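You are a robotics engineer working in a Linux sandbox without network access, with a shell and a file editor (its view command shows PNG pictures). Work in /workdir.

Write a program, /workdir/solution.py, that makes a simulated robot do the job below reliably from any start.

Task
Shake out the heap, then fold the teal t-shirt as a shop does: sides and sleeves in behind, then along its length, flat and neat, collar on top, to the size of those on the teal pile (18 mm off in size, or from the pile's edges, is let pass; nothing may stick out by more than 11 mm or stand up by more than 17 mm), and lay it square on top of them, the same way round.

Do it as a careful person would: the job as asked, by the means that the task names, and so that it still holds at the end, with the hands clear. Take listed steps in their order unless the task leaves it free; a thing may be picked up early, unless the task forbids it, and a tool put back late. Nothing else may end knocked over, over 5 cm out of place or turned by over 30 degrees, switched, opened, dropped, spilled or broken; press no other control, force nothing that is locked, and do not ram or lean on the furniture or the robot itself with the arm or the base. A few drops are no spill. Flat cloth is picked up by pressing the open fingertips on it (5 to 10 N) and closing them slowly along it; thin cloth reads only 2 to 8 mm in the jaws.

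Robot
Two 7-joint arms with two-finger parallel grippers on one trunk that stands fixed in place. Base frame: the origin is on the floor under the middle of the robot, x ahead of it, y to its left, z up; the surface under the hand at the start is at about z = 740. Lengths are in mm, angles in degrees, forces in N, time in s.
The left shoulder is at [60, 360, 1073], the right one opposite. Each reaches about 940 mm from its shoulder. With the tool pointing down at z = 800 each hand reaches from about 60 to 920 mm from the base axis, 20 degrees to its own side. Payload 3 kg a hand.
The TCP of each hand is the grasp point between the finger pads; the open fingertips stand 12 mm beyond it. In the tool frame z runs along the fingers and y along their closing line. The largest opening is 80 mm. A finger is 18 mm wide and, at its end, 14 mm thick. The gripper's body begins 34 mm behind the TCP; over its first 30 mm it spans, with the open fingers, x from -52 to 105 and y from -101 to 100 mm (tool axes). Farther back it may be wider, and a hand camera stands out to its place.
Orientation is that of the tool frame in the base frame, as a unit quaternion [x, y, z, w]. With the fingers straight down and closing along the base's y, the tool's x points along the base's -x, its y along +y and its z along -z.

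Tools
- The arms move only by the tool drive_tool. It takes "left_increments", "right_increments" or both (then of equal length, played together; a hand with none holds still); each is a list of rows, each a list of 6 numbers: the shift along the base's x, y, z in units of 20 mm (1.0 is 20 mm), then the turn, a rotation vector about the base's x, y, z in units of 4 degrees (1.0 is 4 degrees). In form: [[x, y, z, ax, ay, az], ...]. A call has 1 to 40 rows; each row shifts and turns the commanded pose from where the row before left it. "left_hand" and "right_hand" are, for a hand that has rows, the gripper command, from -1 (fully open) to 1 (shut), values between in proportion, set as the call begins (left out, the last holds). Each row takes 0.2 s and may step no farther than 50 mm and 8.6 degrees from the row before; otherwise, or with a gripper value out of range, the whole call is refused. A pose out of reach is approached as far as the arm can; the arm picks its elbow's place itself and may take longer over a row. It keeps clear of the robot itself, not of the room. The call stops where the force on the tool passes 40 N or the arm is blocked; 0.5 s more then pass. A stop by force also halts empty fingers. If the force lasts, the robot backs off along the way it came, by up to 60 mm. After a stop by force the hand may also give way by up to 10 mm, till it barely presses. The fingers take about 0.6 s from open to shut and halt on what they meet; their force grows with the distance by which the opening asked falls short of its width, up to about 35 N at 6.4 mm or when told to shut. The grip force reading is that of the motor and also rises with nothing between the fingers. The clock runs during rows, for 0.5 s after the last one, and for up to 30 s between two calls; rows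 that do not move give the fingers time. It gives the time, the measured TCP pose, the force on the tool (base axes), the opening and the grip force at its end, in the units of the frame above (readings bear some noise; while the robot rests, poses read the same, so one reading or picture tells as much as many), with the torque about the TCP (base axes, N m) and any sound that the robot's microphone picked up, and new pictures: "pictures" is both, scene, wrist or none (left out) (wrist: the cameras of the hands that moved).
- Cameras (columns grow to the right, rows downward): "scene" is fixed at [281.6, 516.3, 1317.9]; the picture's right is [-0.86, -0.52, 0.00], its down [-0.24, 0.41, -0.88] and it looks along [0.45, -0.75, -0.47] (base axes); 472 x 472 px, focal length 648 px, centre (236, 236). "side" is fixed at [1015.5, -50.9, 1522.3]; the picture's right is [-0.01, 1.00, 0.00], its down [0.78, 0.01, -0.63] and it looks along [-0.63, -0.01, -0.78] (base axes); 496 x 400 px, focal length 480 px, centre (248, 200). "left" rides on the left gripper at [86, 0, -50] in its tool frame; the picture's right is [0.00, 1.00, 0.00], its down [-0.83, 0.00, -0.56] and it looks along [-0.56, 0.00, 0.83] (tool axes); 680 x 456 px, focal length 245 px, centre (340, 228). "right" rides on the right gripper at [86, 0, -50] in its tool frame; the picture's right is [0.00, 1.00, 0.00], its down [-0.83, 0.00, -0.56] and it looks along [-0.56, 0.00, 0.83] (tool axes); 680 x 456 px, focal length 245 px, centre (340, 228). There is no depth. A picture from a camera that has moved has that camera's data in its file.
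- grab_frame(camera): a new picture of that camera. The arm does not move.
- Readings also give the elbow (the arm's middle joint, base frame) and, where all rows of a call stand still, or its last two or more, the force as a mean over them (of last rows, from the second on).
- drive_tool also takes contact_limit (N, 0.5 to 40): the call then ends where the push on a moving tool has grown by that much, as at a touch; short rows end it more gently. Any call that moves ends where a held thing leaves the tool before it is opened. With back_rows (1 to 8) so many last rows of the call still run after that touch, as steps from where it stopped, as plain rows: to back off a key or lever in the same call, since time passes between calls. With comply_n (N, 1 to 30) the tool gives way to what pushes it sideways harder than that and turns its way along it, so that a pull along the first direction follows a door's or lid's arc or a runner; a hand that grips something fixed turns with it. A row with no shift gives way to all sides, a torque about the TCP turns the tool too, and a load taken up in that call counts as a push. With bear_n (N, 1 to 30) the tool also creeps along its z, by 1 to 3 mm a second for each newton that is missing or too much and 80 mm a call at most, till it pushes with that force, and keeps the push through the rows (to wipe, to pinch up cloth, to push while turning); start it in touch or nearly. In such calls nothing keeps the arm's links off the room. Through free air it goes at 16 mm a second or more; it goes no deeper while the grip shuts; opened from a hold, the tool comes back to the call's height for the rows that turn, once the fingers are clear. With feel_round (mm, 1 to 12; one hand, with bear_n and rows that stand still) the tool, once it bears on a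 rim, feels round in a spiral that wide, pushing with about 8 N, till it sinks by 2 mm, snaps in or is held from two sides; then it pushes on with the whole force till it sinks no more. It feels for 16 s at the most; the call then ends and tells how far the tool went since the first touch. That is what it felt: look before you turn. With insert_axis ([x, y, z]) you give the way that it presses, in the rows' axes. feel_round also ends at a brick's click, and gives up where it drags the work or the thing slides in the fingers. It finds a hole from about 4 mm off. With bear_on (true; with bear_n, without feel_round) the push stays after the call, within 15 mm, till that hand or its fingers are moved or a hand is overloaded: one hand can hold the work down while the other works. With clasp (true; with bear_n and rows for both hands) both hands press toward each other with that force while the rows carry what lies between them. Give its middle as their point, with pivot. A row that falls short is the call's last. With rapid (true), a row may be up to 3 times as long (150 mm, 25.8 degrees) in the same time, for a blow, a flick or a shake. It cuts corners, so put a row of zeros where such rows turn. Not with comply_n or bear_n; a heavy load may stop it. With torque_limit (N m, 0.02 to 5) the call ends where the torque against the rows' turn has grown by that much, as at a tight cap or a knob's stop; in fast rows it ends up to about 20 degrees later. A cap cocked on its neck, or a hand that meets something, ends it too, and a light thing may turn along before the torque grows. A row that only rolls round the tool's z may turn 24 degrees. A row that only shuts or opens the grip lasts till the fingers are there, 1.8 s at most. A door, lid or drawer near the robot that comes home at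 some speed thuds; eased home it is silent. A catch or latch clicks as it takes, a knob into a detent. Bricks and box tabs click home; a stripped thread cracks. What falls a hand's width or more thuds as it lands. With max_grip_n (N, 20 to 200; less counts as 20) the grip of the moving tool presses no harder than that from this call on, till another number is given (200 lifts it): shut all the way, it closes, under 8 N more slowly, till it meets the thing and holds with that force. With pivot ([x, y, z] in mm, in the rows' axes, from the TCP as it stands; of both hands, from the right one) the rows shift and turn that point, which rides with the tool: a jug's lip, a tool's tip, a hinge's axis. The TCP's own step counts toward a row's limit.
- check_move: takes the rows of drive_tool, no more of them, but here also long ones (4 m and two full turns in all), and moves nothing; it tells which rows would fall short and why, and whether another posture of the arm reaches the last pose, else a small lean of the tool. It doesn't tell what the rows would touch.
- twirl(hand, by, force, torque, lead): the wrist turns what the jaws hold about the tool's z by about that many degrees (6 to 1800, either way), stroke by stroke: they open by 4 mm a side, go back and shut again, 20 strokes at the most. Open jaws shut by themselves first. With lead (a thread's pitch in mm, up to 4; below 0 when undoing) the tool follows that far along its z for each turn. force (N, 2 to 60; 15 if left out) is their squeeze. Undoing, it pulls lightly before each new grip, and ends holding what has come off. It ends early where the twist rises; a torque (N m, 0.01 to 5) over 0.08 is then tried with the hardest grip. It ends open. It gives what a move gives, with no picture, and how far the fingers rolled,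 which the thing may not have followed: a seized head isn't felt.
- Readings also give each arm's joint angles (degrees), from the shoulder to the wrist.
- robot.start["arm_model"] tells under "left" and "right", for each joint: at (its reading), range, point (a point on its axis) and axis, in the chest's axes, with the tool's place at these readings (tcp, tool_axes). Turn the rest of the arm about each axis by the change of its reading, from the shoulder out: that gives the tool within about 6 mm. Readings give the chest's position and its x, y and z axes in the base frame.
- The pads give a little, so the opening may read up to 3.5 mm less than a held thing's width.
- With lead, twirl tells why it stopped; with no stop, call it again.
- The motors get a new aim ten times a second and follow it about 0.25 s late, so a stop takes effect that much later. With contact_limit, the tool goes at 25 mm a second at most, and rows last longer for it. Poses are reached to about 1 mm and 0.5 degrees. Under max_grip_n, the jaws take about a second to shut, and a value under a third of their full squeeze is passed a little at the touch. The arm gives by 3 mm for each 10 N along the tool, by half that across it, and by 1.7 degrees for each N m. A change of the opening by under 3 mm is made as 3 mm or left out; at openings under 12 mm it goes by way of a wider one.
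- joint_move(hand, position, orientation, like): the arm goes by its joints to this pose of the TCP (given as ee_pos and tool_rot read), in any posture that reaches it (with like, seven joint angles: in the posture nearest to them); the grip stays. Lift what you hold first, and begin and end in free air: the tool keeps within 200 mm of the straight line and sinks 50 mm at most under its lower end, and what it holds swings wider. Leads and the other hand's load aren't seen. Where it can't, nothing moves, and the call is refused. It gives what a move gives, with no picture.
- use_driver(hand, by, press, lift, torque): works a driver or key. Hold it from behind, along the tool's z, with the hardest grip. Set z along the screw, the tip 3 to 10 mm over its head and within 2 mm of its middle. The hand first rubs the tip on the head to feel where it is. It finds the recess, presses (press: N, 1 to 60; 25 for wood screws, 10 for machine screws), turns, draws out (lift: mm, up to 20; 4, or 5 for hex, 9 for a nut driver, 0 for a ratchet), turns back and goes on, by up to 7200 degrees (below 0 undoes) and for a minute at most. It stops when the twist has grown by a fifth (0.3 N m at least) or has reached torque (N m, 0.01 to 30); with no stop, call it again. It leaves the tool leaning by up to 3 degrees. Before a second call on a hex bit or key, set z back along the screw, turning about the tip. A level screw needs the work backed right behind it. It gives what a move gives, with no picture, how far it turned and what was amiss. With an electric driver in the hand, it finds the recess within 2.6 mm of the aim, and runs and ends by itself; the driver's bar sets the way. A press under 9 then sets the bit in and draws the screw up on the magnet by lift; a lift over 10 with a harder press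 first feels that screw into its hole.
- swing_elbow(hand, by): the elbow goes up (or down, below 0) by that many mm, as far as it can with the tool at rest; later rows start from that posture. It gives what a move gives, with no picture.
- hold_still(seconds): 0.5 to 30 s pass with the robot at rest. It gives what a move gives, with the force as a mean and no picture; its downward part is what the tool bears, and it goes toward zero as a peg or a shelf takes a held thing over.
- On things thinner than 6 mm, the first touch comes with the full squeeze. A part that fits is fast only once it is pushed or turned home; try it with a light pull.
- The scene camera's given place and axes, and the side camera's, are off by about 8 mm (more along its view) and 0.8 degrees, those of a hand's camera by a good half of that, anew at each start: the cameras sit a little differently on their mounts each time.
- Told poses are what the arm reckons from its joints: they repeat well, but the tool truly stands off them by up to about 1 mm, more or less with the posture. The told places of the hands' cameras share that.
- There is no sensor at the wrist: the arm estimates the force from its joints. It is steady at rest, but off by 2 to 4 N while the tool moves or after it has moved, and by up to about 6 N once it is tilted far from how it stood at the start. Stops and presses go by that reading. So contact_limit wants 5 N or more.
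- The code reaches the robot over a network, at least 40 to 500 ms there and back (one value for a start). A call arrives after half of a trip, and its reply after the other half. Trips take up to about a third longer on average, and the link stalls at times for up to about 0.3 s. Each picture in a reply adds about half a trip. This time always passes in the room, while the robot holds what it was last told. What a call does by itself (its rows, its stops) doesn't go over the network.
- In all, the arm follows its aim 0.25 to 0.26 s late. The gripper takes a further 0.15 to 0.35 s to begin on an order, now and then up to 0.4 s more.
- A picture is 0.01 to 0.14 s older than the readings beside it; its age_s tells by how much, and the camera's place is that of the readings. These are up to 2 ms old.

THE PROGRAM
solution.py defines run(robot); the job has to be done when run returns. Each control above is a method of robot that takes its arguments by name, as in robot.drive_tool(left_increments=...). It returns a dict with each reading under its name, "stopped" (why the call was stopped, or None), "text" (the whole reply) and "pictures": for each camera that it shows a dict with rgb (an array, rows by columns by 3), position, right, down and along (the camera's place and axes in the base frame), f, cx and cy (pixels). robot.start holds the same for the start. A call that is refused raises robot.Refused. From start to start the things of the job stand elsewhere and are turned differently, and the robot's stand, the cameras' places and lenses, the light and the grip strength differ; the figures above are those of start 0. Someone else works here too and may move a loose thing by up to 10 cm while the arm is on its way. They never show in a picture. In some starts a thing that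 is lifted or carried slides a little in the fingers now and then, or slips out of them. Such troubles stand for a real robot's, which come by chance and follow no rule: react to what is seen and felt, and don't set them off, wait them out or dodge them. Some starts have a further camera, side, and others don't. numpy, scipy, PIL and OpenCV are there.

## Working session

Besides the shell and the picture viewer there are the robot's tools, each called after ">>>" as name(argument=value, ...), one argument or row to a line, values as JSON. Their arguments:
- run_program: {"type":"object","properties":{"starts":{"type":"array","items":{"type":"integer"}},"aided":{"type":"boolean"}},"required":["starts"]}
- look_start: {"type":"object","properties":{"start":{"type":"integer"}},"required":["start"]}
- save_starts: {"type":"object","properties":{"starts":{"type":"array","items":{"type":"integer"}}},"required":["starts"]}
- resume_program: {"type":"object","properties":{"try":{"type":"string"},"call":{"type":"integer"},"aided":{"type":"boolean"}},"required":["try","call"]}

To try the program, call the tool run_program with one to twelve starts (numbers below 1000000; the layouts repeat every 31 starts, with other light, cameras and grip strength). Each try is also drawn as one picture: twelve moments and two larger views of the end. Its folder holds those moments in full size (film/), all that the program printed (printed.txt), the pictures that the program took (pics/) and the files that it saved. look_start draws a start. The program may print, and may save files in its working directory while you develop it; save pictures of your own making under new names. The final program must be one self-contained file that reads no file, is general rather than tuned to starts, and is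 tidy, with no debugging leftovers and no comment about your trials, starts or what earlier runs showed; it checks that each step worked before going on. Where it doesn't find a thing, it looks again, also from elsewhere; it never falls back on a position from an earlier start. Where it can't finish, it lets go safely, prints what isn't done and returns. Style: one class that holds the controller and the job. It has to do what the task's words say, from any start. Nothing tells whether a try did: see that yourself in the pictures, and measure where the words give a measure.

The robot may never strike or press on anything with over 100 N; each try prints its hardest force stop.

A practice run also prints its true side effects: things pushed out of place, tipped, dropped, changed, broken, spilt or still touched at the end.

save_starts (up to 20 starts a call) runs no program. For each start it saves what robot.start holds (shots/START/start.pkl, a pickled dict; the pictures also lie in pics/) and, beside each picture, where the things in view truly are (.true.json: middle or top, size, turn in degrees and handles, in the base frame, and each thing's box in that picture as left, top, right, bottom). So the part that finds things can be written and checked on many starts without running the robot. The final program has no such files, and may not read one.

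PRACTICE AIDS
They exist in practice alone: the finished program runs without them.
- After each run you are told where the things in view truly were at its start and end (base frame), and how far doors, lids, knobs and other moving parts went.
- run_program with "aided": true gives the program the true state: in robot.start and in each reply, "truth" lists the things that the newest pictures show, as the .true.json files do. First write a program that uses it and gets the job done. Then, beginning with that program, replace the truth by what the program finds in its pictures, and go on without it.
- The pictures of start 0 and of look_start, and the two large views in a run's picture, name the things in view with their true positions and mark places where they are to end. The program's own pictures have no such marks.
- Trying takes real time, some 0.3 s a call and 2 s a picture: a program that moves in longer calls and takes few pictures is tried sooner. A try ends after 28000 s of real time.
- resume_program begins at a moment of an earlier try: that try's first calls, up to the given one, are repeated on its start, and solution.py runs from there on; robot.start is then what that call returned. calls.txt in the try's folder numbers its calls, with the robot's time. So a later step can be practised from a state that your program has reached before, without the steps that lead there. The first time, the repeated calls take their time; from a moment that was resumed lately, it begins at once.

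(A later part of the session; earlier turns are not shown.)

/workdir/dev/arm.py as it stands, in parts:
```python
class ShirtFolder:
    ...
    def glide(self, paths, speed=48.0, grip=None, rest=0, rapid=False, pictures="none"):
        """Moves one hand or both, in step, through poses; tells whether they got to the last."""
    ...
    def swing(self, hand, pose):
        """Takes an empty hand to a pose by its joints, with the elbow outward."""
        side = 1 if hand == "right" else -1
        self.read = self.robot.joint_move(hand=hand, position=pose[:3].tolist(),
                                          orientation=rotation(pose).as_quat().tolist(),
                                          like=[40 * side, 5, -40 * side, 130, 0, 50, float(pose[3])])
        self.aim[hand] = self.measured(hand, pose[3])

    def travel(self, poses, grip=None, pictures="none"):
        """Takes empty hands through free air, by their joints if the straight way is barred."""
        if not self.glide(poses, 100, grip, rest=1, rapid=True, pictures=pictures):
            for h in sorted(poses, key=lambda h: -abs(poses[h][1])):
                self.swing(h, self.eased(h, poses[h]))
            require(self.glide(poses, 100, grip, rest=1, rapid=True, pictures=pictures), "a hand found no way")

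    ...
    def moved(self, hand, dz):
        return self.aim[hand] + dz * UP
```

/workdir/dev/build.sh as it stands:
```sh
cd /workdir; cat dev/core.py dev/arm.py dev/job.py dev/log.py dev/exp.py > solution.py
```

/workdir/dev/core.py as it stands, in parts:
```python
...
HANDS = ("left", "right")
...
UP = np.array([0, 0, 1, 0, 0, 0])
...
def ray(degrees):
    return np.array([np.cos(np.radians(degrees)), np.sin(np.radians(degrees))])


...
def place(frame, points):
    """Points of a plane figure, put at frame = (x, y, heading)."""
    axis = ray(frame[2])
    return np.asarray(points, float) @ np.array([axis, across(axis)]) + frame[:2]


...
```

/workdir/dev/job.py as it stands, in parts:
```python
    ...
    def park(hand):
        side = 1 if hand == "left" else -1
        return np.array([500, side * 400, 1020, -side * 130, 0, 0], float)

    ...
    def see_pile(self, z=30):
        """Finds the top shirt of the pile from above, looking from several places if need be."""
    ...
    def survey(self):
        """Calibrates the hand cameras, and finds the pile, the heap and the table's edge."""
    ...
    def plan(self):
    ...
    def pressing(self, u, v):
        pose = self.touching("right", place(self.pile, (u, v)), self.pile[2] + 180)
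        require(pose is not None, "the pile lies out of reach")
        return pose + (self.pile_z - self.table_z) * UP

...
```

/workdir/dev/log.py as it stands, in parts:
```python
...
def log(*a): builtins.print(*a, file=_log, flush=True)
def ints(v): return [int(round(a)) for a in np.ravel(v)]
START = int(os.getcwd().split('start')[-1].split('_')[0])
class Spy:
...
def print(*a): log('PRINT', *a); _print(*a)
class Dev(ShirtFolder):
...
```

```bash
cd /workdir && python3 dev/hmap.py 6 034_start2:laid 034_start9:laid 034_start18:laid 034_start10:laid 034_start19:laid 034_start11:laid 034_start2:pat 034_start9:pat 034_start18:pat 034_start10:pat 034_start19:pat 034_start11:pat; cat dev/hmap.py
```

```text
034_start2/scan_laid.pkl [18. 25. 30. 33. 35. 38.]
034_start9/scan_laid.pkl [22. 28. 32. 35. 37. 41.]
034_start18/scan_laid.pkl [21. 25. 29. 36. 42. 47.]
034_start10/scan_laid.pkl [30. 35. 38. 42. 45. 47.]
034_start19/scan_laid.pkl [22. 26. 28. 31. 33. 38.]
034_start11/scan_laid.pkl [21. 25. 28. 32. 37. 43.]
034_start2/scan_pat.pkl [14. 19. 24. 26. 28. 30.]
034_start9/scan_pat.pkl [14. 21. 24. 27. 29. 30.]
034_start18/scan_pat.pkl [18. 21. 24. 28. 31. 33.]
034_start10/scan_pat.pkl [24. 27. 29. 31. 33. 34.]
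034_start19/scan_pat.pkl [15. 17. 19. 21. 22. 24.]
034_start11/scan_pat.pkl [14. 17. 20. 22. 24. 26.]
import sys,pickle,os; sys.path.insert(0,'/workdir/dev')
from t_fit import *
def hmap(path, half=165, step=1.0):
    cams,c,z0=pickle.load(open(path,'rb'))
    zs=np.arange(z0-8,z0+62,1.0); sc=[]
    for z in zs:
        g=[]
        for cam in cams:
            v=TopView(cam,z,c,half,step).rgb[...,1]
            v=cv2.GaussianBlur(v,(0,0),0.8)-cv2.GaussianBlur(v,(0,0),4)
            g.append(v/np.sqrt(cv2.GaussianBlur(v*v,(0,0),4)+0.3))
        m=sum(g)
        sc.append(cv2.GaussianBlur(m*m-sum(v*v for v in g),(0,0),4.5)/(len(g)*(len(g)-1)))
    sc=np.array(sc); return zs[sc.argmax(0)]-z0, sc.max(0), TopView(cams[0],z0+22,c,half,step)
if __name__=='__main__':
    ims=[]
    for f in sys.argv[2:]:
        for p in sorted(glob.glob(f'/workdir/runs/{f.split(":")[0]}*/scan_{f.split(":")[1]}.pkl')):
            h,s,v=hmap(p)
            col=cv2.applyColorMap(np.clip(h/45*255,0,255).astype('u1'),cv2.COLORMAP_JET)[...,::-1].copy()
            col[s<0.12]//=3
            col=np.ascontiguousarray(col.transpose(1,0,2)[::-1,::-1]); H=h.T[::-1,::-1]
            col=cv2.resize(col,None,fx=1.5,fy=1.5)
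            for i in range(15,330,30):
                for j in range(15,330,30):
                    if H[i,j]>3: cv2.putText(col,str(int(H[i,j])),(int(j*1.5)-8,int(i*1.5)+4),0,0.4,(0,0,0),1)
            cv2.putText(col,p.split('runs/')[1],(3,12),0,0.45,(255,255,255),1)
            m=cv2.erode(v.teal,np.ones((15,15),'u1'))>0
            print(p.split('runs/')[1],np.percentile(h[m&(s>0.15)],[5,25,50,75,90,99]))
            ims.append(col)
    sheet(ims,int(sys.argv[1]))
```

View /tmp/m.png

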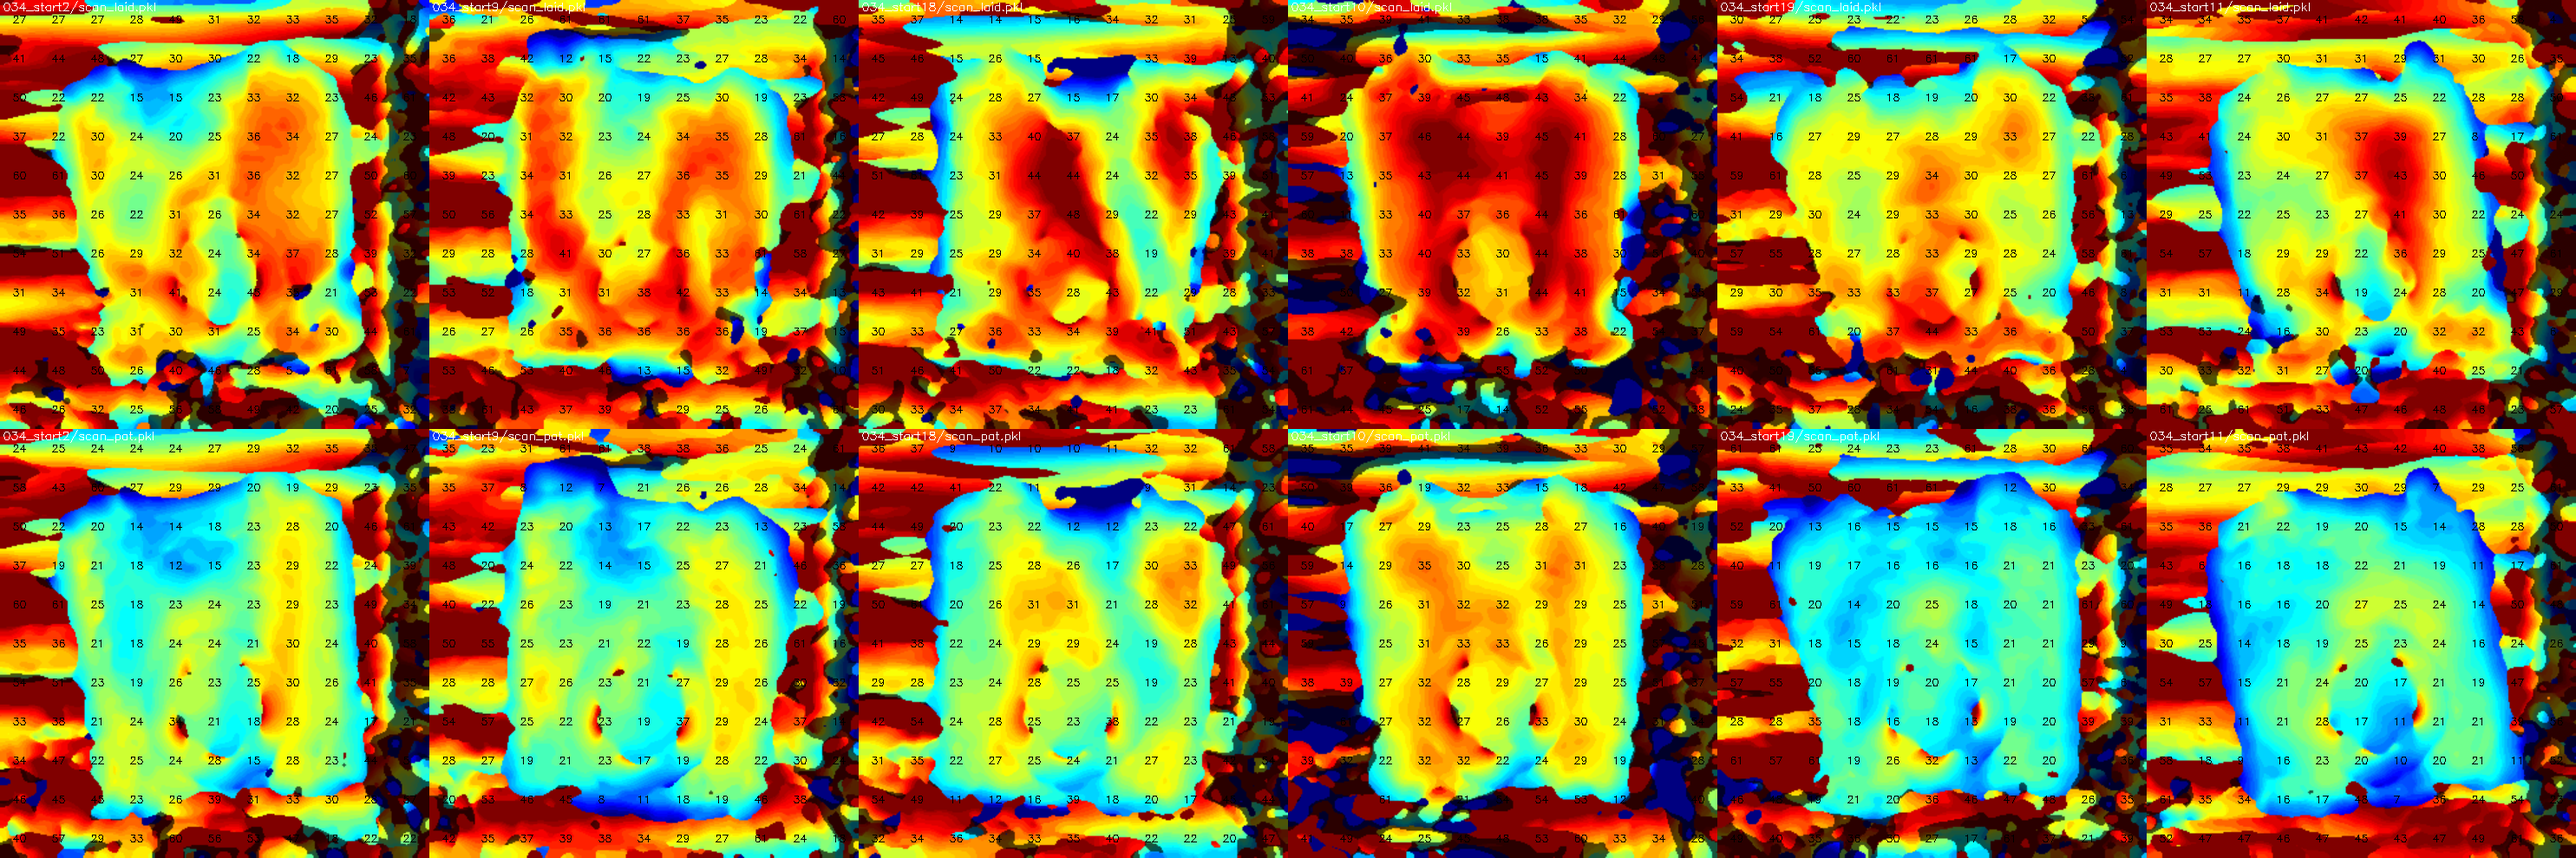

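```bash
cd /workdir && ls runs | tail -40 | tr '\n' ' '; for n in 032 033; do echo; echo "=== exp $n"; cat dev/exp_$n.py; done | cut -c1-220
```

```text
020_start63 021_start63 022_start63 023_start63 024_start63 025_start63 026_start63 027_start63 028_start1 029_start0 029_start1 029_start11 029_start12 029_start16 029_start17 029_start18 029_start2 029_start3 029_start4 029_start5 029_start9 030_start18 031_start18 032_start18 033_start13 033_start14 033_start44 033_start45 034_start0 034_start10 034_start11 034_start13 034_start14 034_start18 034_start19 034_start2 034_start35 034_start5 034_start6 034_start9 
=== exp 032
import re
def first_fail(a, paths):
    rows = {h + "_increments": a.increments([a.aim[h], *(a.eased(h, p) for p in path)]).tolist() for h, path in paths.items()}
    t = a.robot.r.check_move(**rows)['text']
    m = re.findall(r'(left|right) hand would fall short: row (\d+)[^(]*\(row \d+: ([^;]*); short by (\d+)', t)
    if not m: return 'ok'
    m = min(m, key=lambda x: int(x[1])); return f"{m[0][0]}{m[1]}{'' if 'other arm' in m[2] else 'J'}-{m[3]}"
def run(robot):
    a = Dev(Spy(robot)); z = 740
    a.travel({h: a.park(h) for h in HANDS})
    for name, edge, side in (('18', 348, -25), ('17', 450, -98), ('far', 450, -60)):
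        for skew, like in ((0, (-50, 10, 60, 150, 0, 25, 15)), (0, (15, 5, -5, 150, 0, 25, 15)), (0, (0, 0, -30, 150, -20, 40, 15)), (0, (60, 25, -60, 150, 30, 30, 0)), (0, (90, 40, -80, 150, 40, 40, 0))):
            s, c = np.sin(np.radians(skew)), np.cos(np.radians(skew))
            M = np.array([max(edge + 14, 372) + 99 * c + 239 * s - (12 if skew else 0), side + 38 + 99 * s + 233 * c])
            frame = np.r_[M, 90 - skew]
            pts = dict(zip(HANDS, place(frame, [(0, 82), (0, -82)])))
            L = a.touching('left', pts['left'], frame[2] - 90)
            a.travel({'left': L + 190 * UP, 'right': a.park('right')}); g = L + 190 * UP; a.read = robot.joint_move(hand='left', position=g[:3].tolist(), orientation=rotation(g).as_quat().tolist(), like=list(like)); log(
            log(name, 'skew', skew, ints(M), 'elbow', ints(a.read['left_elbow']), ints(a.read['left_joint angles']))
            for twist in (0,):
                R = a.touching('right', pts['right'], frame[2] + 90 + twist)
                if R is None: log('   ', twist, 'no reach'); continue
                R = R + np.r_[18 * unit(pts['left'] - pts['right']), 0, 0, 0, 0]
                out = []
                for al, mag in ((0, 0), (90, 20), (90, 35), (60, 35), (120, 35), (150, 35), (180, 20), (90, 45)):
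                    A = leaned(pts['left'], z + 55, frame[2] - 90, -mag * ray(al - skew))
                    out.append(f"{al}/{mag}:" + first_fail(a, {'right': [a.aim['right'], a.aim['right'], R + 90 * UP - [0, 120, 0, 0, 0, 0], R + 90 * UP, R], 'left': [L] + [A] * 4}))
                log('    twist', twist, 'lean', ints(R[4:]), *out)

=== exp 033
def piles(a, note):
    a.look('right', place(a.pile, (0, 0)), 430, z=30)
    log(note, [(ints(x['centre']), x['yaw']) for x in a.robot.truth if x['name'].startswith('folded')])
    f = find_pile(a.view, (225, 200)); log('    seen', f and (f[0].round(1), f[1].round(0), round(f[2], 2)))
    if f: a.pile = f[0]
def run(robot):
    a = Dev(Spy(robot)); a.survey(); a.plan(); z = a.table_z
    piles(a, 'start')
    force = {13: 5, 14: 8, 44: 12, 45: 18}[START]
    for d in (120,):
        pose = a.touching('right', place(a.pile, (0, 0)), a.pile[2] + 180) + 41 * UP
        a.travel({'right': pose + 60 * UP}, {'right': 80}); a.glide({'right': pose + 3 * UP}, 15)
        step = np.r_[-ray(a.pile[2]) * d / 10 / 20, 0, 0, 0, 0].tolist()
        a.drive({'right': [[0] * 6] * 3 + [step] * 10 + [[0] * 6]}, bear_n=force)
        a.aim['right'] = a.measured('right', a.aim['right'][3]); a.glide({'right': a.moved('right', 60)}, 30)
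        piles(a, f'pulled {d} with {force}')
        way = ray(a.pile[2])
        p0 = np.r_[place(a.pile, (-150, 0)), z + 20, a.pile[2] + 180, 25 * way]
        a.travel({'right': p0 + 90 * UP}, {'right': 80}); a.glide({'right': [p0, p0 + np.r_[way * (d + 18), 0, 0, 0, 0]]}, (25, 12), pictures='wrist')
        a.glide({'right': [a.aim['right'] - np.r_[way * 25, 0, 0, 0, 0], a.aim['right'] - np.r_[way * 40, -90, 0, 0, 0]]}, 25)
        piles(a, 'pushed')
```

```bash
cd /workdir && for s in 13 14 44 45; do echo "== $s"; grep -v '^      [CT]\|survey\|see_pile' runs/033_start$s/log.txt | cut -c1-190; done; ls runs/034_start14/film; python3 - <<'EOF'
import cv2,glob,numpy as np
fs=sorted(glob.glob('/workdir/runs/034_start14/pics/*right.png'))
print(fs[-8:])
ims=[cv2.imread(f) for f in fs[-4:]]
cv2.imwrite('/tmp/m.png',np.vstack([np.hstack(ims[:2]),np.hstack(ims[2:])]))
EOF
```

```text
== 13
pile [ 770.55525561 -314.19472589   -9.44072613] [221.71413094 201.39252957] edge [500, 0, 0] work [675, 348, -90] strip [614, 348, -90]
#5 look/piles r4 t=11.8 (3.8/3) l:[500, 400, 1020] F[4, 0, -2] w80.0 r:[696, -314, 1082] F[-1, -1, 0] w80.0
start [([773, -313, 771], -98.0), ([782, -318, 750], -100.0)]
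    seen (array([ 770.9, -315. ,   -9.5]), array([223., 200.]), 1.0)
#6 _run_module_as_main r4 t=14.0 (2.2/1) r:[771, -315, 853] F[-2, -2, 3] w80.0
#7 _run_module_as_main r4 t=15.6 (1.6/1) r:[771, -316, 797] F[-2, -3, 0] w80.0
#8 _run_module_as_main r14 t=19.3 (3.7/5) r:[653, -295, 790] F[2, -3, 3] w80.0
#9 _run_module_as_main r2 t=20.5 (1.2/2) r:[652, -296, 849] F[-1, -1, 0] w80.0
#10 look/piles r4 t=22.3 (1.8/2) l:[500, 400, 1020] F[2, 2, -2] w80.0 r:[696, -316, 1081] F[-1, -1, 0] w80.0
pulled 120 with 5 [([756, -310, 771], -98.0), ([769, -315, 750], -100.0)]
    seen (array([ 755.2, -311.6,   -9.8]), array([226., 199.]), 1.0)
#11 _run_module_as_main r4 t=24.3 (2.0/1) r:[608, -286, 849] F[-1, -2, 1] w80.0
#12 _run_module_as_main r16 t=28.3 (4.0/4) r:[743, -310, 759] F[-2, -1, 0] w80.0
#13 _run_module_as_main r5 t=30.3 (2.0/1) r:[703, -304, 848] F[-2, -1, 1] w80.0
#14 look/piles r4 t=32.1 (1.8/2) l:[500, 400, 1020] F[2, 2, -2] w80.0 r:[680, -312, 1081] F[0, 1, -1] w80.0
pushed [([867, -326, 771], -96.0), ([876, -331, 750], -100.0)]
    seen (array([ 865.1, -327.3,  352.3]), array([222., 199.]), 0.99)
== 14
pile [ 718.70198944 -340.64874482  359.05925553] [220.68464953 201.87072664] edge [450, 0, 0] work [675, 348, -90] strip [562, 348, -90]
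#5 look/piles r4 t=9.8 (3.4/2) l:[500, 399, 1020] F[0, 0, -1] w79.9 r:[644, -341, 1082] F[1, 0, 3] w79.9
start [([720, -341, 771], -89.0), ([728, -337, 750], -92.0)]
    seen (array([ 718.9, -342.4,  358.9]), array([222., 199.]), 0.99)
#6 _run_module_as_main r4 t=11.5 (1.7/1) r:[719, -343, 853] F[1, 0, 2] w79.9
#7 _run_module_as_main r4 t=12.9 (1.4/1) r:[719, -343, 796] F[-1, 0, 0] w79.9
#8 _run_module_as_main r14 t=14.7 (1.8/2) r:[701, -342, 792] F[0, -1, 2] w79.9
     ! stopped in row 7 (right hand): the force on the tool passed its limit at 40 N (the readings are from after the stop); the commanded pose is now the measured one
#9 _run_module_as_main r2 t=15.7 (1.0/1) r:[701, -342, 852] F[-1, 0, 0] w79.9
#10 look/piles r4 t=17.2 (1.5/2) l:[500, 399, 1021] F[1, 0, 0] w79.9 r:[644, -342, 1082] F[-2, 0, 2] w79.9
pulled 120 with 8 [([718, -341, 771], -90.0), ([727, -338, 750], -92.0)]
    seen (array([ 717.7, -342.6,  358.9]), array([222., 199.]), 1.0)
#11 _run_module_as_main r4 t=18.8 (1.6/1) r:[568, -340, 850] F[0, 0, 1] w79.9
#12 _run_module_as_main r16 t=20.4 (1.6/2) r:[569, -340, 763] F[-1, 0, 1] w79.9
     ! stopped in row 6 (right hand): the force on the tool passed its limit at 40 N (the readings are from after the stop); the commanded pose is now the measured one
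#13 _run_module_as_main r5 t=22.1 (1.7/1) r:[529, -339, 853] F[1, 0, 2] w79.9
#14 look/piles r4 t=23.4 (1.3/2) l:[500, 399, 1021] F[0, 0, 0] w79.9 r:[643, -342, 1082] F[0, -1, 0] w79.9
pushed [([718, -341, 771], -90.0), ([727, -338, 750], -92.0)]
    seen (array([ 717.6, -342.6,   -1. ]), array([222., 199.]), 1.0)
== 44
pile [ 771.58767634 -313.15257522   -9.33509151] [221.84630159 200.87593211] edge [500, 0, 0] work [675, 348, -90] strip [614, 348, -90]
#5 look/piles r4 t=9.7 (2.9/2) l:[501, 400, 1020] F[-1, -2, -1] w79.9 r:[697, -314, 1082] F[1, -1, 1] w79.9
start [([773, -313, 771], -98.0), ([782, -318, 750], -100.0)]
    seen (array([ 771.9, -313.5,   -9.3]), array([223., 200.]), 1.0)
#6 _run_module_as_main r4 t=11.6 (1.9/1) r:[772, -313, 854] F[0, 0, 0] w79.9
#7 _run_module_as_main r4 t=13.0 (1.4/1) r:[772, -314, 797] F[1, -1, 2] w79.9
#8 _run_module_as_main r14 t=16.4 (3.4/5) r:[657, -296, 788] F[7, -2, 11] w79.9
#9 _run_module_as_main r2 t=17.5 (1.1/1) r:[653, -294, 841] F[1, -1, 0] w79.9
#10 look/piles r4 t=19.1 (1.6/2) l:[500, 400, 1020] F[1, -1, 0] w79.9 r:[693, -312, 1076] F[0, -1, 0] w79.9
pulled 120 with 12 [([722, -305, 771], -98.0), ([754, -313, 750], -101.0)]
    seen (array([ 731.4, -306.7,   -9.8]), array([244., 200.]), 0.98)
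#11 _run_module_as_main r4 t=20.7 (1.6/1) r:[580, -279, 844] F[0, -1, 1] w79.9
#12 _run_module_as_main r16 t=22.6 (1.9/2) r:[590, -280, 755] F[0, 0, 0] w79.9
     ! stopped in row 7 (right hand): the force on the tool passed its limit at 40 N (the readings are from after the stop); the commanded pose is now the measured one
#13 _run_module_as_main r5 t=24.3 (1.7/1) r:[550, -275, 845] F[0, -1, -1] w79.9
#14 look/piles r4 t=25.9 (1.6/2) l:[500, 400, 1020] F[1, -2, -3] w79.9 r:[656, -308, 1082] F[0, -1, 0] w79.9
pushed [([722, -305, 771], -98.0), ([754, -313, 750], -101.0)]
    seen (array([ 730.3, -306.8,   -9.7]), array([242., 199.]), 0.98)
== 45
pile [ 718.87785704 -341.19331484   -0.77082415] [221.07080195 202.06679647] edge [450, 0, 0] work [675, 348, -90] strip [562, 348, -90]
#5 look/piles r4 t=9.6 (3.2/2) l:[500, 400, 1021] F[2, -1, 0] w79.9 r:[644, -342, 1082] F[2, 0, 0] w79.9
start [([720, -341, 771], -89.0), ([728, -337, 750], -92.0)]
    seen (array([ 719. , -342.4,   -0.9]), array([222., 198.]), 1.0)
#6 _run_module_as_main r4 t=11.3 (1.7/1) r:[718, -342, 853] F[1, -2, -1] w79.9
#7 _run_module_as_main r4 t=12.7 (1.4/1) r:[719, -342, 797] F[2, 2, -1] w79.9
#8 _run_module_as_main r14 t=16.1 (3.4/5) r:[605, -341, 788] F[12, -2, 20] w79.9
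#9 _run_module_as_main r2 t=17.0 (0.9/1) r:[598, -341, 836] F[3, 0, 0] w79.9
#10 look/piles r4 t=18.4 (1.4/2) l:[500, 399, 1020] F[2, 0, 1] w79.9 r:[638, -342, 1072] F[2, 1, 0] w79.9
pulled 120 with 18 [([635, -340, 771], -89.0), ([648, -336, 750], -92.0)]
    seen (array([ 636.6, -341.1,   -1.3]), array([227., 199.]), 0.99)
#11 _run_module_as_main r4 t=21.4 (3.0/2) r:[481, -338, 840] F[4, -1, -3] w79.9
#12 _run_module_as_main r16 t=23.0 (1.6/2) r:[482, -337, 755] F[1, -1, -1] w79.9
     ! stopped in row 6 (right hand): the force on the tool passed its limit at 40 N (the readings are from after the stop); the commanded pose is now the measured one
#13 _run_module_as_main r5 t=24.6 (1.6/1) r:[442, -336, 845] F[3, -2, -2] w79.9
#14 look/piles r4 t=26.8 (2.2/2) l:[500, 400, 1020] F[1, -1, 0] w79.9 r:[562, -342, 1082] F[2, -1, -1] w79.9
pushed [([635, -340, 771], -89.0), ([648, -336, 750], -92.0)]
    seen (array([ 635. , -340.9,   -1.1]), array([224., 199.]), 1.0)
00_0s.png
01_19s.png
02_32s.png
03_53s.png
04_73s.png
05_94s.png
06_107s.png
07_127s.png
08_152s.png
09_185s.png
10_211s.png
11_242s.png
['/workdir/runs/034_start14/pics/123_right.png', '/workdir/runs/034_start14/pics/124_right.png', '/workdir/runs/034_start14/pics/125_right.png', '/workdir/runs/034_start14/pics/126_right.png', '/workdir/runs/034_start14/pics/127_right.png', '/workdir/runs/034_start14/pics/132_right.png', '/workdir/runs/034_start14/pics/136_right.png', '/workdir/runs/034_start14/pics/141_right.png']
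```

View /workdir/runs/034_start14/film.png

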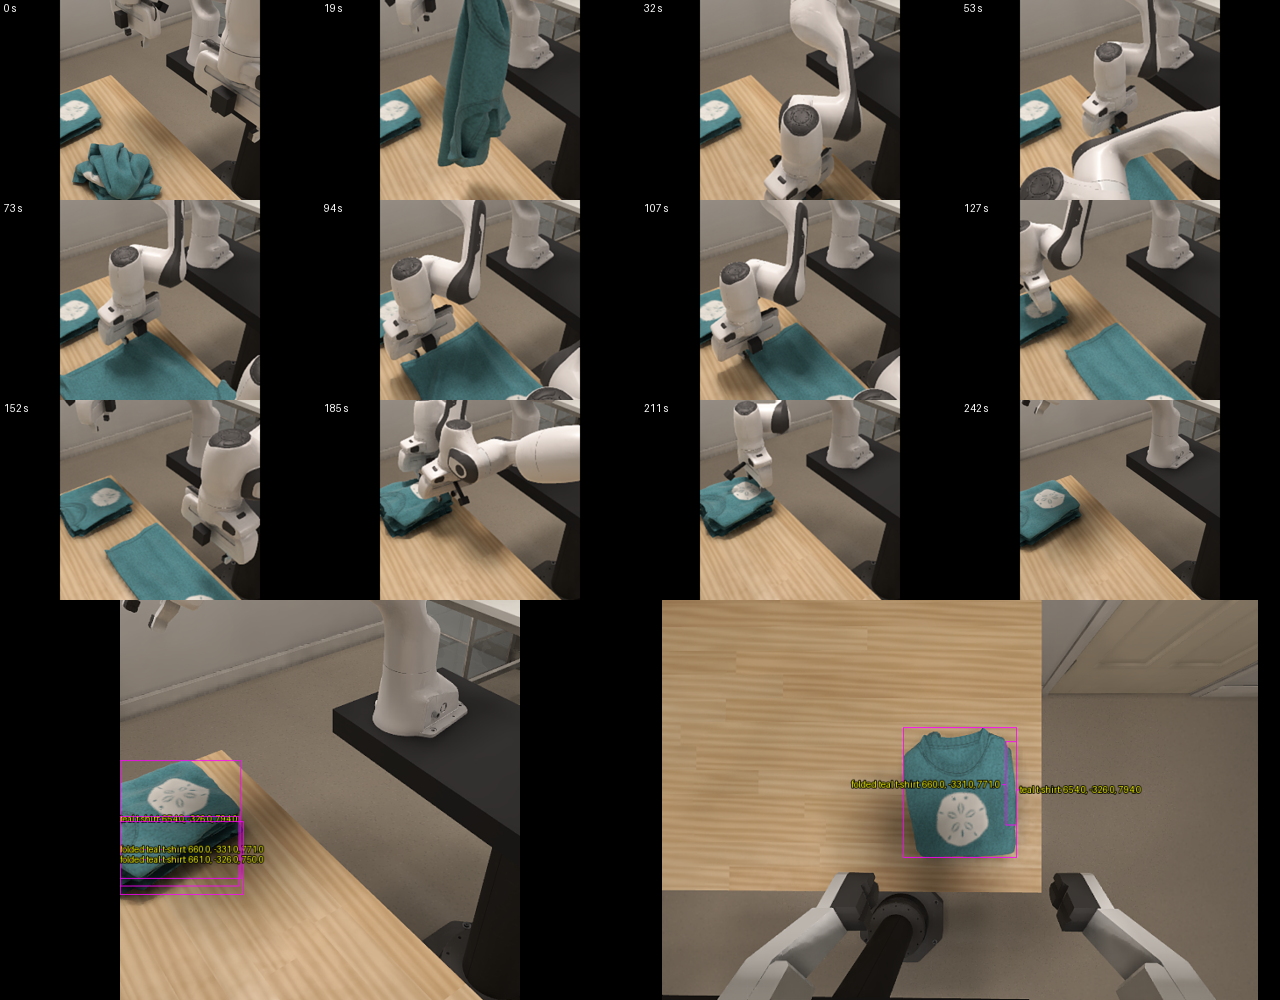

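```bash
cd /workdir && cp dev/exp.py dev/exp_034.py && cp dev/job.py dev/job_034.py && python3 - <<'EOF'
import re
s=open('dev/arm.py').read()
s=s.replace('like=[40 * side, 5, -40 * side, 130, 0, 50, float(pose[3])])','like=[-40, 5, 40, 130, 0, 50, float(-side * pose[3])])')
open('dev/arm.py','w').write(s)
EOF
cat > dev/exp.py <<'EOF'
def run(robot):
    a = Dev(Spy(robot)); a.survey(); a.plan(); z = a.table_z
    k = (START // 31) % 6
    force, dspeed = [(16, 12), (16, 6), (12, 6), (20, 12), (16, 24), (12, 24)][k]
    lean, height, pspeed = [(28, 16, 12), (28, 16, 6), (35, 16, 12), (20, 16, 12), (28, 19, 12), (42, 16, 8)][k]
    log('PARAMS', force, dspeed, lean, height, pspeed)
    way = ray(a.edge[2]); home = a.pile[:2].copy()
    for cycle in range(4):
        pose = a.pressing(-15, 0)
        a.travel({'right': pose + 50 * UP}, {'right': 80}); a.glide({'right': pose + 3 * UP}, 15)
        goal = pose[:2] - (110 - (home - a.pile[:2]) @ way) * way; stops = 0
        for _ in range(6):
            low = np.r_[a.aim['right'][:2], pose[2] - 0.62 * force, pose[3:]]
            if a.glide({'right': [low, np.r_[goal, low[2:]]]}, (4, dspeed)) and not a.read['stopped']: break
            stops += 1
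        F = ints(a.read['right_contact_force'])
        a.glide({'right': a.moved('right', 90)}, 30); a.see_pile()
        log('DRAW stops', stops, F, 'moved', ints(a.pile[:2] - home))
        drawn = (home - a.pile[:2]) @ way
        L = lean * ray(a.pile[2])
        behind, touch, end = (np.r_[place(a.pile, (u, 0)) + go * way, z + height, a.pile[2] + 180, L] for u, go in ((-155, 0), (-122, 0), (-122, drawn)))
        a.travel({'right': behind + 100 * UP}, {'right': 80}); a.glide({'right': [behind]}, 25); stops = 0
        for _ in range(6):
            if a.glide({'right': [end]}, pspeed) and not a.read['stopped']: break
            stops += 1
        back = a.aim['right'] - np.r_[30 * ray(a.pile[2]), 0, 0, 0, 0]
        a.glide({'right': [back, back + 110 * UP]}, 30); a.pile[:2] = home; a.see_pile()
        log('PUSH stops', stops, 'moved', ints(a.pile[:2] - home))
    for h in HANDS: a.swing(h, a.park(h)); log(h, ints(a.read[h + '_joint angles']), ints(a.read[h + '_elbow']))
EOF
sh dev/build.sh
```

```text
(no output)
```

>>> run_program(
  starts=[13,44,75,106,137,168,14,45,76,107,138,169],
  aided=true,
)

```text
start 13: the program ran to its end; ended at 119 s after 58 calls; force stops 8, the hardest at 40 N; side effects: none; picture: runs/035_start13/film.png
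truly, at the start (base frame, mm): teal t-shirt middle [684.0, -28.0, 770.0], its own corners (two of the hem, then the upper outer ends) [[621.0, 22.0, 742.0], [662.0, -50.0, 745.0], [638.0, -102.0, 741.0], [669.0, 75.0, 741.0]], the middle of its top edge [764.0, -91.0, 749.0], 18% lying open; folded teal t-shirt middle [773.0, -313.0, 771.0], turned -98.0 degrees
truly, at the end (base frame, mm): teal t-shirt middle [684.0, -28.0, 770.0], its own corners (two of the hem, then the upper outer ends) [[621.0, 22.0, 742.0], [662.0, -50.0, 745.0], [638.0, -102.0, 741.0], [669.0, 75.0, 741.0]], the middle of its top edge [764.0, -91.0, 749.0], 18% lying open; folded teal t-shirt middle [772.0, -308.0, 771.0], turned -87.0 degrees; folded teal t-shirt middle [784.0, -306.0, 750.0], turned -90.0 degrees

start 44: the program ran to its end; ended at 119 s after 52 calls; force stops 4, the hardest at 40 N; side effects: none; picture: runs/035_start44/film.png
truly, at the start (base frame, mm): teal t-shirt middle [684.0, -28.0, 770.0], its own corners (two of the hem, then the upper outer ends) [[621.0, 22.0, 742.0], [662.0, -50.0, 745.0], [638.0, -102.0, 741.0], [669.0, 75.0, 741.0]], the middle of its top edge [764.0, -91.0, 749.0], 18% lying open; folded teal t-shirt middle [773.0, -313.0, 771.0], turned -98.0 degrees; folded teal t-shirt middle [782.0, -318.0, 750.0], turned -100.0 degrees
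truly, at the end (base frame, mm): teal t-shirt middle [684.0, -28.0, 770.0], its own corners (two of the hem, then the upper outer ends) [[621.0, 22.0, 742.0], [662.0, -50.0, 745.0], [638.0, -102.0, 741.0], [669.0, 75.0, 741.0]], the middle of its top edge [764.0, -91.0, 749.0], 18% lying open; folded teal t-shirt middle [771.0, -321.0, 771.0], turned -89.0 degrees; folded teal t-shirt middle [783.0, -317.0, 750.0], turned -91.0 degrees

start 75: the program ran to its end; ended at 100 s after 50 calls; force stops 5, the hardest at 40 N; side effects: none; picture: runs/035_start75/film.png
truly, at the start (base frame, mm): teal t-shirt middle [684.0, -28.0, 770.0], its own corners (two of the hem, then the upper outer ends) [[621.0, 22.0, 742.0], [662.0, -50.0, 745.0], [638.0, -102.0, 741.0], [669.0, 75.0, 741.0]], the middle of its top edge [764.0, -91.0, 749.0], 18% lying open; folded teal t-shirt middle [773.0, -313.0, 771.0], turned -98.0 degrees; folded teal t-shirt middle [782.0, -318.0, 750.0], turned -100.0 degrees
truly, at the end (base frame, mm): teal t-shirt middle [684.0, -28.0, 770.0], its own corners (two of the hem, then the upper outer ends) [[621.0, 22.0, 742.0], [662.0, -50.0, 745.0], [638.0, -102.0, 741.0], [669.0, 75.0, 741.0]], the middle of its top edge [764.0, -91.0, 749.0], 18% lying open; folded teal t-shirt middle [771.0, -303.0, 771.0], turned -87.0 degrees; folded teal t-shirt middle [782.0, -299.0, 750.0], turned -90.0 degrees

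start 106: the program ran to its end; ended at 99 s after 54 calls; force stops 8, the hardest at 40 N; side effects: none; picture: runs/035_start106/film.png
truly, at the start (base frame, mm): teal t-shirt middle [684.0, -29.0, 770.0], its own corners (two of the hem, then the upper outer ends) [[621.0, 21.0, 742.0], [662.0, -50.0, 745.0], [638.0, -102.0, 741.0], [669.0, 75.0, 741.0]], the middle of its top edge [764.0, -91.0, 749.0], 18% lying open; folded teal t-shirt middle [772.0, -314.0, 771.0], turned -98.0 degrees; folded teal t-shirt middle [782.0, -318.0, 750.0], turned -100.0 degrees
truly, at the end (base frame, mm): teal t-shirt middle [684.0, -29.0, 770.0], its own corners (two of the hem, then the upper outer ends) [[621.0, 21.0, 742.0], [662.0, -50.0, 745.0], [638.0, -102.0, 741.0], [669.0, 75.0, 741.0]], the middle of its top edge [764.0, -91.0, 749.0], 18% lying open; folded teal t-shirt middle [772.0, -313.0, 771.0], turned -87.0 degrees; folded teal t-shirt middle [784.0, -307.0, 750.0], turned -89.0 degrees

start 137: the program ran to its end; ended at 100 s after 55 calls; force stops 5, the hardest at 40 N; side effects: none; picture: runs/035_start137/film.png
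truly, at the start (base frame, mm): teal t-shirt middle [684.0, -28.0, 770.0], its own corners (two of the hem, then the upper outer ends) [[621.0, 22.0, 742.0], [662.0, -50.0, 745.0], [638.0, -102.0, 741.0], [669.0, 75.0, 741.0]], the middle of its top edge [764.0, -91.0, 749.0], 18% lying open; folded teal t-shirt middle [773.0, -313.0, 771.0], turned -98.0 degrees; folded teal t-shirt middle [782.0, -318.0, 750.0], turned -100.0 degrees
truly, at the end (base frame, mm): teal t-shirt middle [684.0, -28.0, 770.0], its own corners (two of the hem, then the upper outer ends) [[621.0, 22.0, 742.0], [662.0, -50.0, 745.0], [638.0, -102.0, 741.0], [669.0, 75.0, 741.0]], the middle of its top edge [764.0, -91.0, 749.0], 18% lying open; folded teal t-shirt middle [776.0, -305.0, 771.0], turned -87.0 degrees; folded teal t-shirt middle [782.0, -304.0, 750.0], turned -91.0 degrees

start 168: the program ran to its end; ended at 99 s after 52 calls; force stops 8, the hardest at 40 N; side effects: none; picture: runs/035_start168/film.png
truly, at the start (base frame, mm): teal t-shirt middle [684.0, -29.0, 770.0], its own corners (two of the hem, then the upper outer ends) [[621.0, 21.0, 742.0], [662.0, -50.0, 745.0], [638.0, -102.0, 741.0], [669.0, 75.0, 741.0]], the middle of its top edge [764.0, -91.0, 749.0], 18% lying open; folded teal t-shirt middle [772.0, -314.0, 771.0], turned -98.0 degrees
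truly, at the end (base frame, mm): teal t-shirt middle [684.0, -29.0, 770.0], its own corners (two of the hem, then the upper outer ends) [[621.0, 21.0, 742.0], [662.0, -50.0, 745.0], [638.0, -102.0, 741.0], [669.0, 75.0, 741.0]], the middle of its top edge [764.0, -91.0, 749.0], 18% lying open; folded teal t-shirt middle [772.0, -307.0, 771.0], turned -89.0 degrees; folded teal t-shirt middle [783.0, -312.0, 750.0], turned -95.0 degrees

start 14: the program ran to its end; ended at 107 s after 59 calls; force stops 13, the hardest at 49 N; side effects: none; picture: runs/035_start14/film.png
truly, at the start (base frame, mm): teal t-shirt middle [678.0, -37.0, 770.0], its own corners (two of the hem, then the upper outer ends) [[605.0, -5.0, 742.0], [663.0, -64.0, 745.0], [653.0, -120.0, 741.0], [638.0, 60.0, 741.0]], the middle of its top edge [772.0, -77.0, 749.0], 18% lying open; folded teal t-shirt middle [720.0, -341.0, 771.0], turned -89.0 degrees; folded teal t-shirt middle [728.0, -337.0, 750.0], turned -92.0 degrees
truly, at the end (base frame, mm): teal t-shirt middle [678.0, -37.0, 770.0], its own corners (two of the hem, then the upper outer ends) [[605.0, -5.0, 742.0], [663.0, -64.0, 745.0], [653.0, -120.0, 741.0], [638.0, 60.0, 741.0]], the middle of its top edge [772.0, -77.0, 749.0], 18% lying open; folded teal t-shirt middle [736.0, -328.0, 771.0], turned -85.0 degrees; folded teal t-shirt middle [735.0, -322.0, 750.0], turned -87.0 degrees

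start 45: the program ran to its end; ended at 116 s after 53 calls; force stops 7, the hardest at 53 N; side effects: none; picture: runs/035_start45/film.png
truly, at the start (base frame, mm): teal t-shirt middle [678.0, -37.0, 770.0], its own corners (two of the hem, then the upper outer ends) [[605.0, -5.0, 742.0], [663.0, -64.0, 745.0], [653.0, -120.0, 741.0], [638.0, 60.0, 741.0]], the middle of its top edge [772.0, -77.0, 749.0], 18% lying open; folded teal t-shirt middle [720.0, -341.0, 771.0], turned -89.0 degrees; folded teal t-shirt middle [728.0, -337.0, 750.0], turned -92.0 degrees
truly, at the end (base frame, mm): teal t-shirt middle [678.0, -37.0, 770.0], its own corners (two of the hem, then the upper outer ends) [[605.0, -5.0, 742.0], [663.0, -64.0, 745.0], [653.0, -120.0, 741.0], [638.0, 60.0, 741.0]], the middle of its top edge [772.0, -77.0, 749.0], 18% lying open; folded teal t-shirt middle [745.0, -326.0, 771.0], turned -85.0 degrees; folded teal t-shirt middle [732.0, -323.0, 750.0], turned -88.0 degrees

start 76: the program ran to its end; ended at 109 s after 54 calls; force stops 4, the hardest at 40 N; side effects: none; picture: runs/035_start76/film.png
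truly, at the start (base frame, mm): teal t-shirt middle [678.0, -37.0, 770.0], its own corners (two of the hem, then the upper outer ends) [[605.0, -5.0, 742.0], [663.0, -64.0, 745.0], [653.0, -120.0, 741.0], [638.0, 60.0, 741.0]], the middle of its top edge [772.0, -77.0, 749.0], 18% lying open; folded teal t-shirt middle [720.0, -341.0, 771.0], turned -89.0 degrees; folded teal t-shirt middle [728.0, -337.0, 750.0], turned -92.0 degrees
truly, at the end (base frame, mm): teal t-shirt middle [678.0, -37.0, 770.0], its own corners (two of the hem, then the upper outer ends) [[605.0, -5.0, 742.0], [663.0, -64.0, 745.0], [653.0, -120.0, 741.0], [638.0, 60.0, 741.0]], the middle of its top edge [772.0, -77.0, 749.0], 18% lying open; folded teal t-shirt middle [696.0, -334.0, 771.0], turned -86.0 degrees; folded teal t-shirt middle [704.0, -326.0, 750.0], turned -88.0 degrees

start 107: the program ran to its end; ended at 111 s after 54 calls; force stops 7, the hardest at 40 N; side effects: none; picture: runs/035_start107/film.png
truly, at the start (base frame, mm): teal t-shirt middle [678.0, -37.0, 770.0], its own corners (two of the hem, then the upper outer ends) [[605.0, -5.0, 742.0], [663.0, -64.0, 745.0], [653.0, -120.0, 741.0], [638.0, 60.0, 741.0]], the middle of its top edge [772.0, -77.0, 749.0], 18% lying open; folded teal t-shirt middle [719.0, -341.0, 771.0], turned -90.0 degrees; folded teal t-shirt middle [728.0, -338.0, 750.0], turned -92.0 degrees
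truly, at the end (base frame, mm): teal t-shirt middle [678.0, -37.0, 770.0], its own corners (two of the hem, then the upper outer ends) [[605.0, -5.0, 742.0], [663.0, -64.0, 745.0], [653.0, -120.0, 741.0], [638.0, 60.0, 741.0]], the middle of its top edge [772.0, -77.0, 749.0], 18% lying open; folded teal t-shirt middle [718.0, -329.0, 771.0], turned -84.0 degrees; folded teal t-shirt middle [731.0, -323.0, 750.0], turned -86.0 degrees

start 138: the program ran to its end; ended at 140 s after 73 calls; force stops 18, the hardest at 53 N; side effects: class pile was pushed out of place; picture: runs/035_start138/film.png
truly, at the start (base frame, mm): teal t-shirt middle [678.0, -37.0, 770.0], its own corners (two of the hem, then the upper outer ends) [[605.0, -5.0, 742.0], [663.0, -64.0, 745.0], [653.0, -120.0, 741.0], [638.0, 60.0, 741.0]], the middle of its top edge [772.0, -77.0, 749.0], 18% lying open; folded teal t-shirt middle [719.0, -341.0, 771.0], turned -90.0 degrees; folded teal t-shirt middle [728.0, -338.0, 750.0], turned -92.0 degrees
truly, at the end (base frame, mm): teal t-shirt middle [678.0, -37.0, 770.0], its own corners (two of the hem, then the upper outer ends) [[605.0, -5.0, 742.0], [663.0, -64.0, 745.0], [653.0, -120.0, 741.0], [638.0, 60.0, 741.0]], the middle of its top edge [772.0, -77.0, 749.0], 18% lying open; folded teal t-shirt middle [572.0, -333.0, 750.0], turned -90.0 degrees; folded teal t-shirt middle [728.0, -321.0, 765.0], turned -81.0 degrees

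start 169: the program ran to its end; ended at 106 s after 54 calls; force stops 7, the hardest at 40 N; side effects: none; picture: runs/035_start169/film.png
truly, at the start (base frame, mm): teal t-shirt middle [678.0, -37.0, 770.0], its own corners (two of the hem, then the upper outer ends) [[605.0, -5.0, 742.0], [663.0, -64.0, 745.0], [653.0, -120.0, 741.0], [638.0, 60.0, 741.0]], the middle of its top edge [772.0, -77.0, 749.0], 18% lying open; folded teal t-shirt middle [720.0, -341.0, 771.0], turned -89.0 degrees; folded teal t-shirt middle [728.0, -337.0, 750.0], turned -92.0 degrees
truly, at the end (base frame, mm): teal t-shirt middle [678.0, -37.0, 770.0], its own corners (two of the hem, then the upper outer ends) [[605.0, -5.0, 742.0], [663.0, -64.0, 745.0], [653.0, -120.0, 741.0], [638.0, 60.0, 741.0]], the middle of its top edge [772.0, -77.0, 749.0], 18% lying open; folded teal t-shirt middle [719.0, -318.0, 771.0], turned -81.0 degrees; folded teal t-shirt middle [735.0, -318.0, 750.0], turned -85.0 degrees
```

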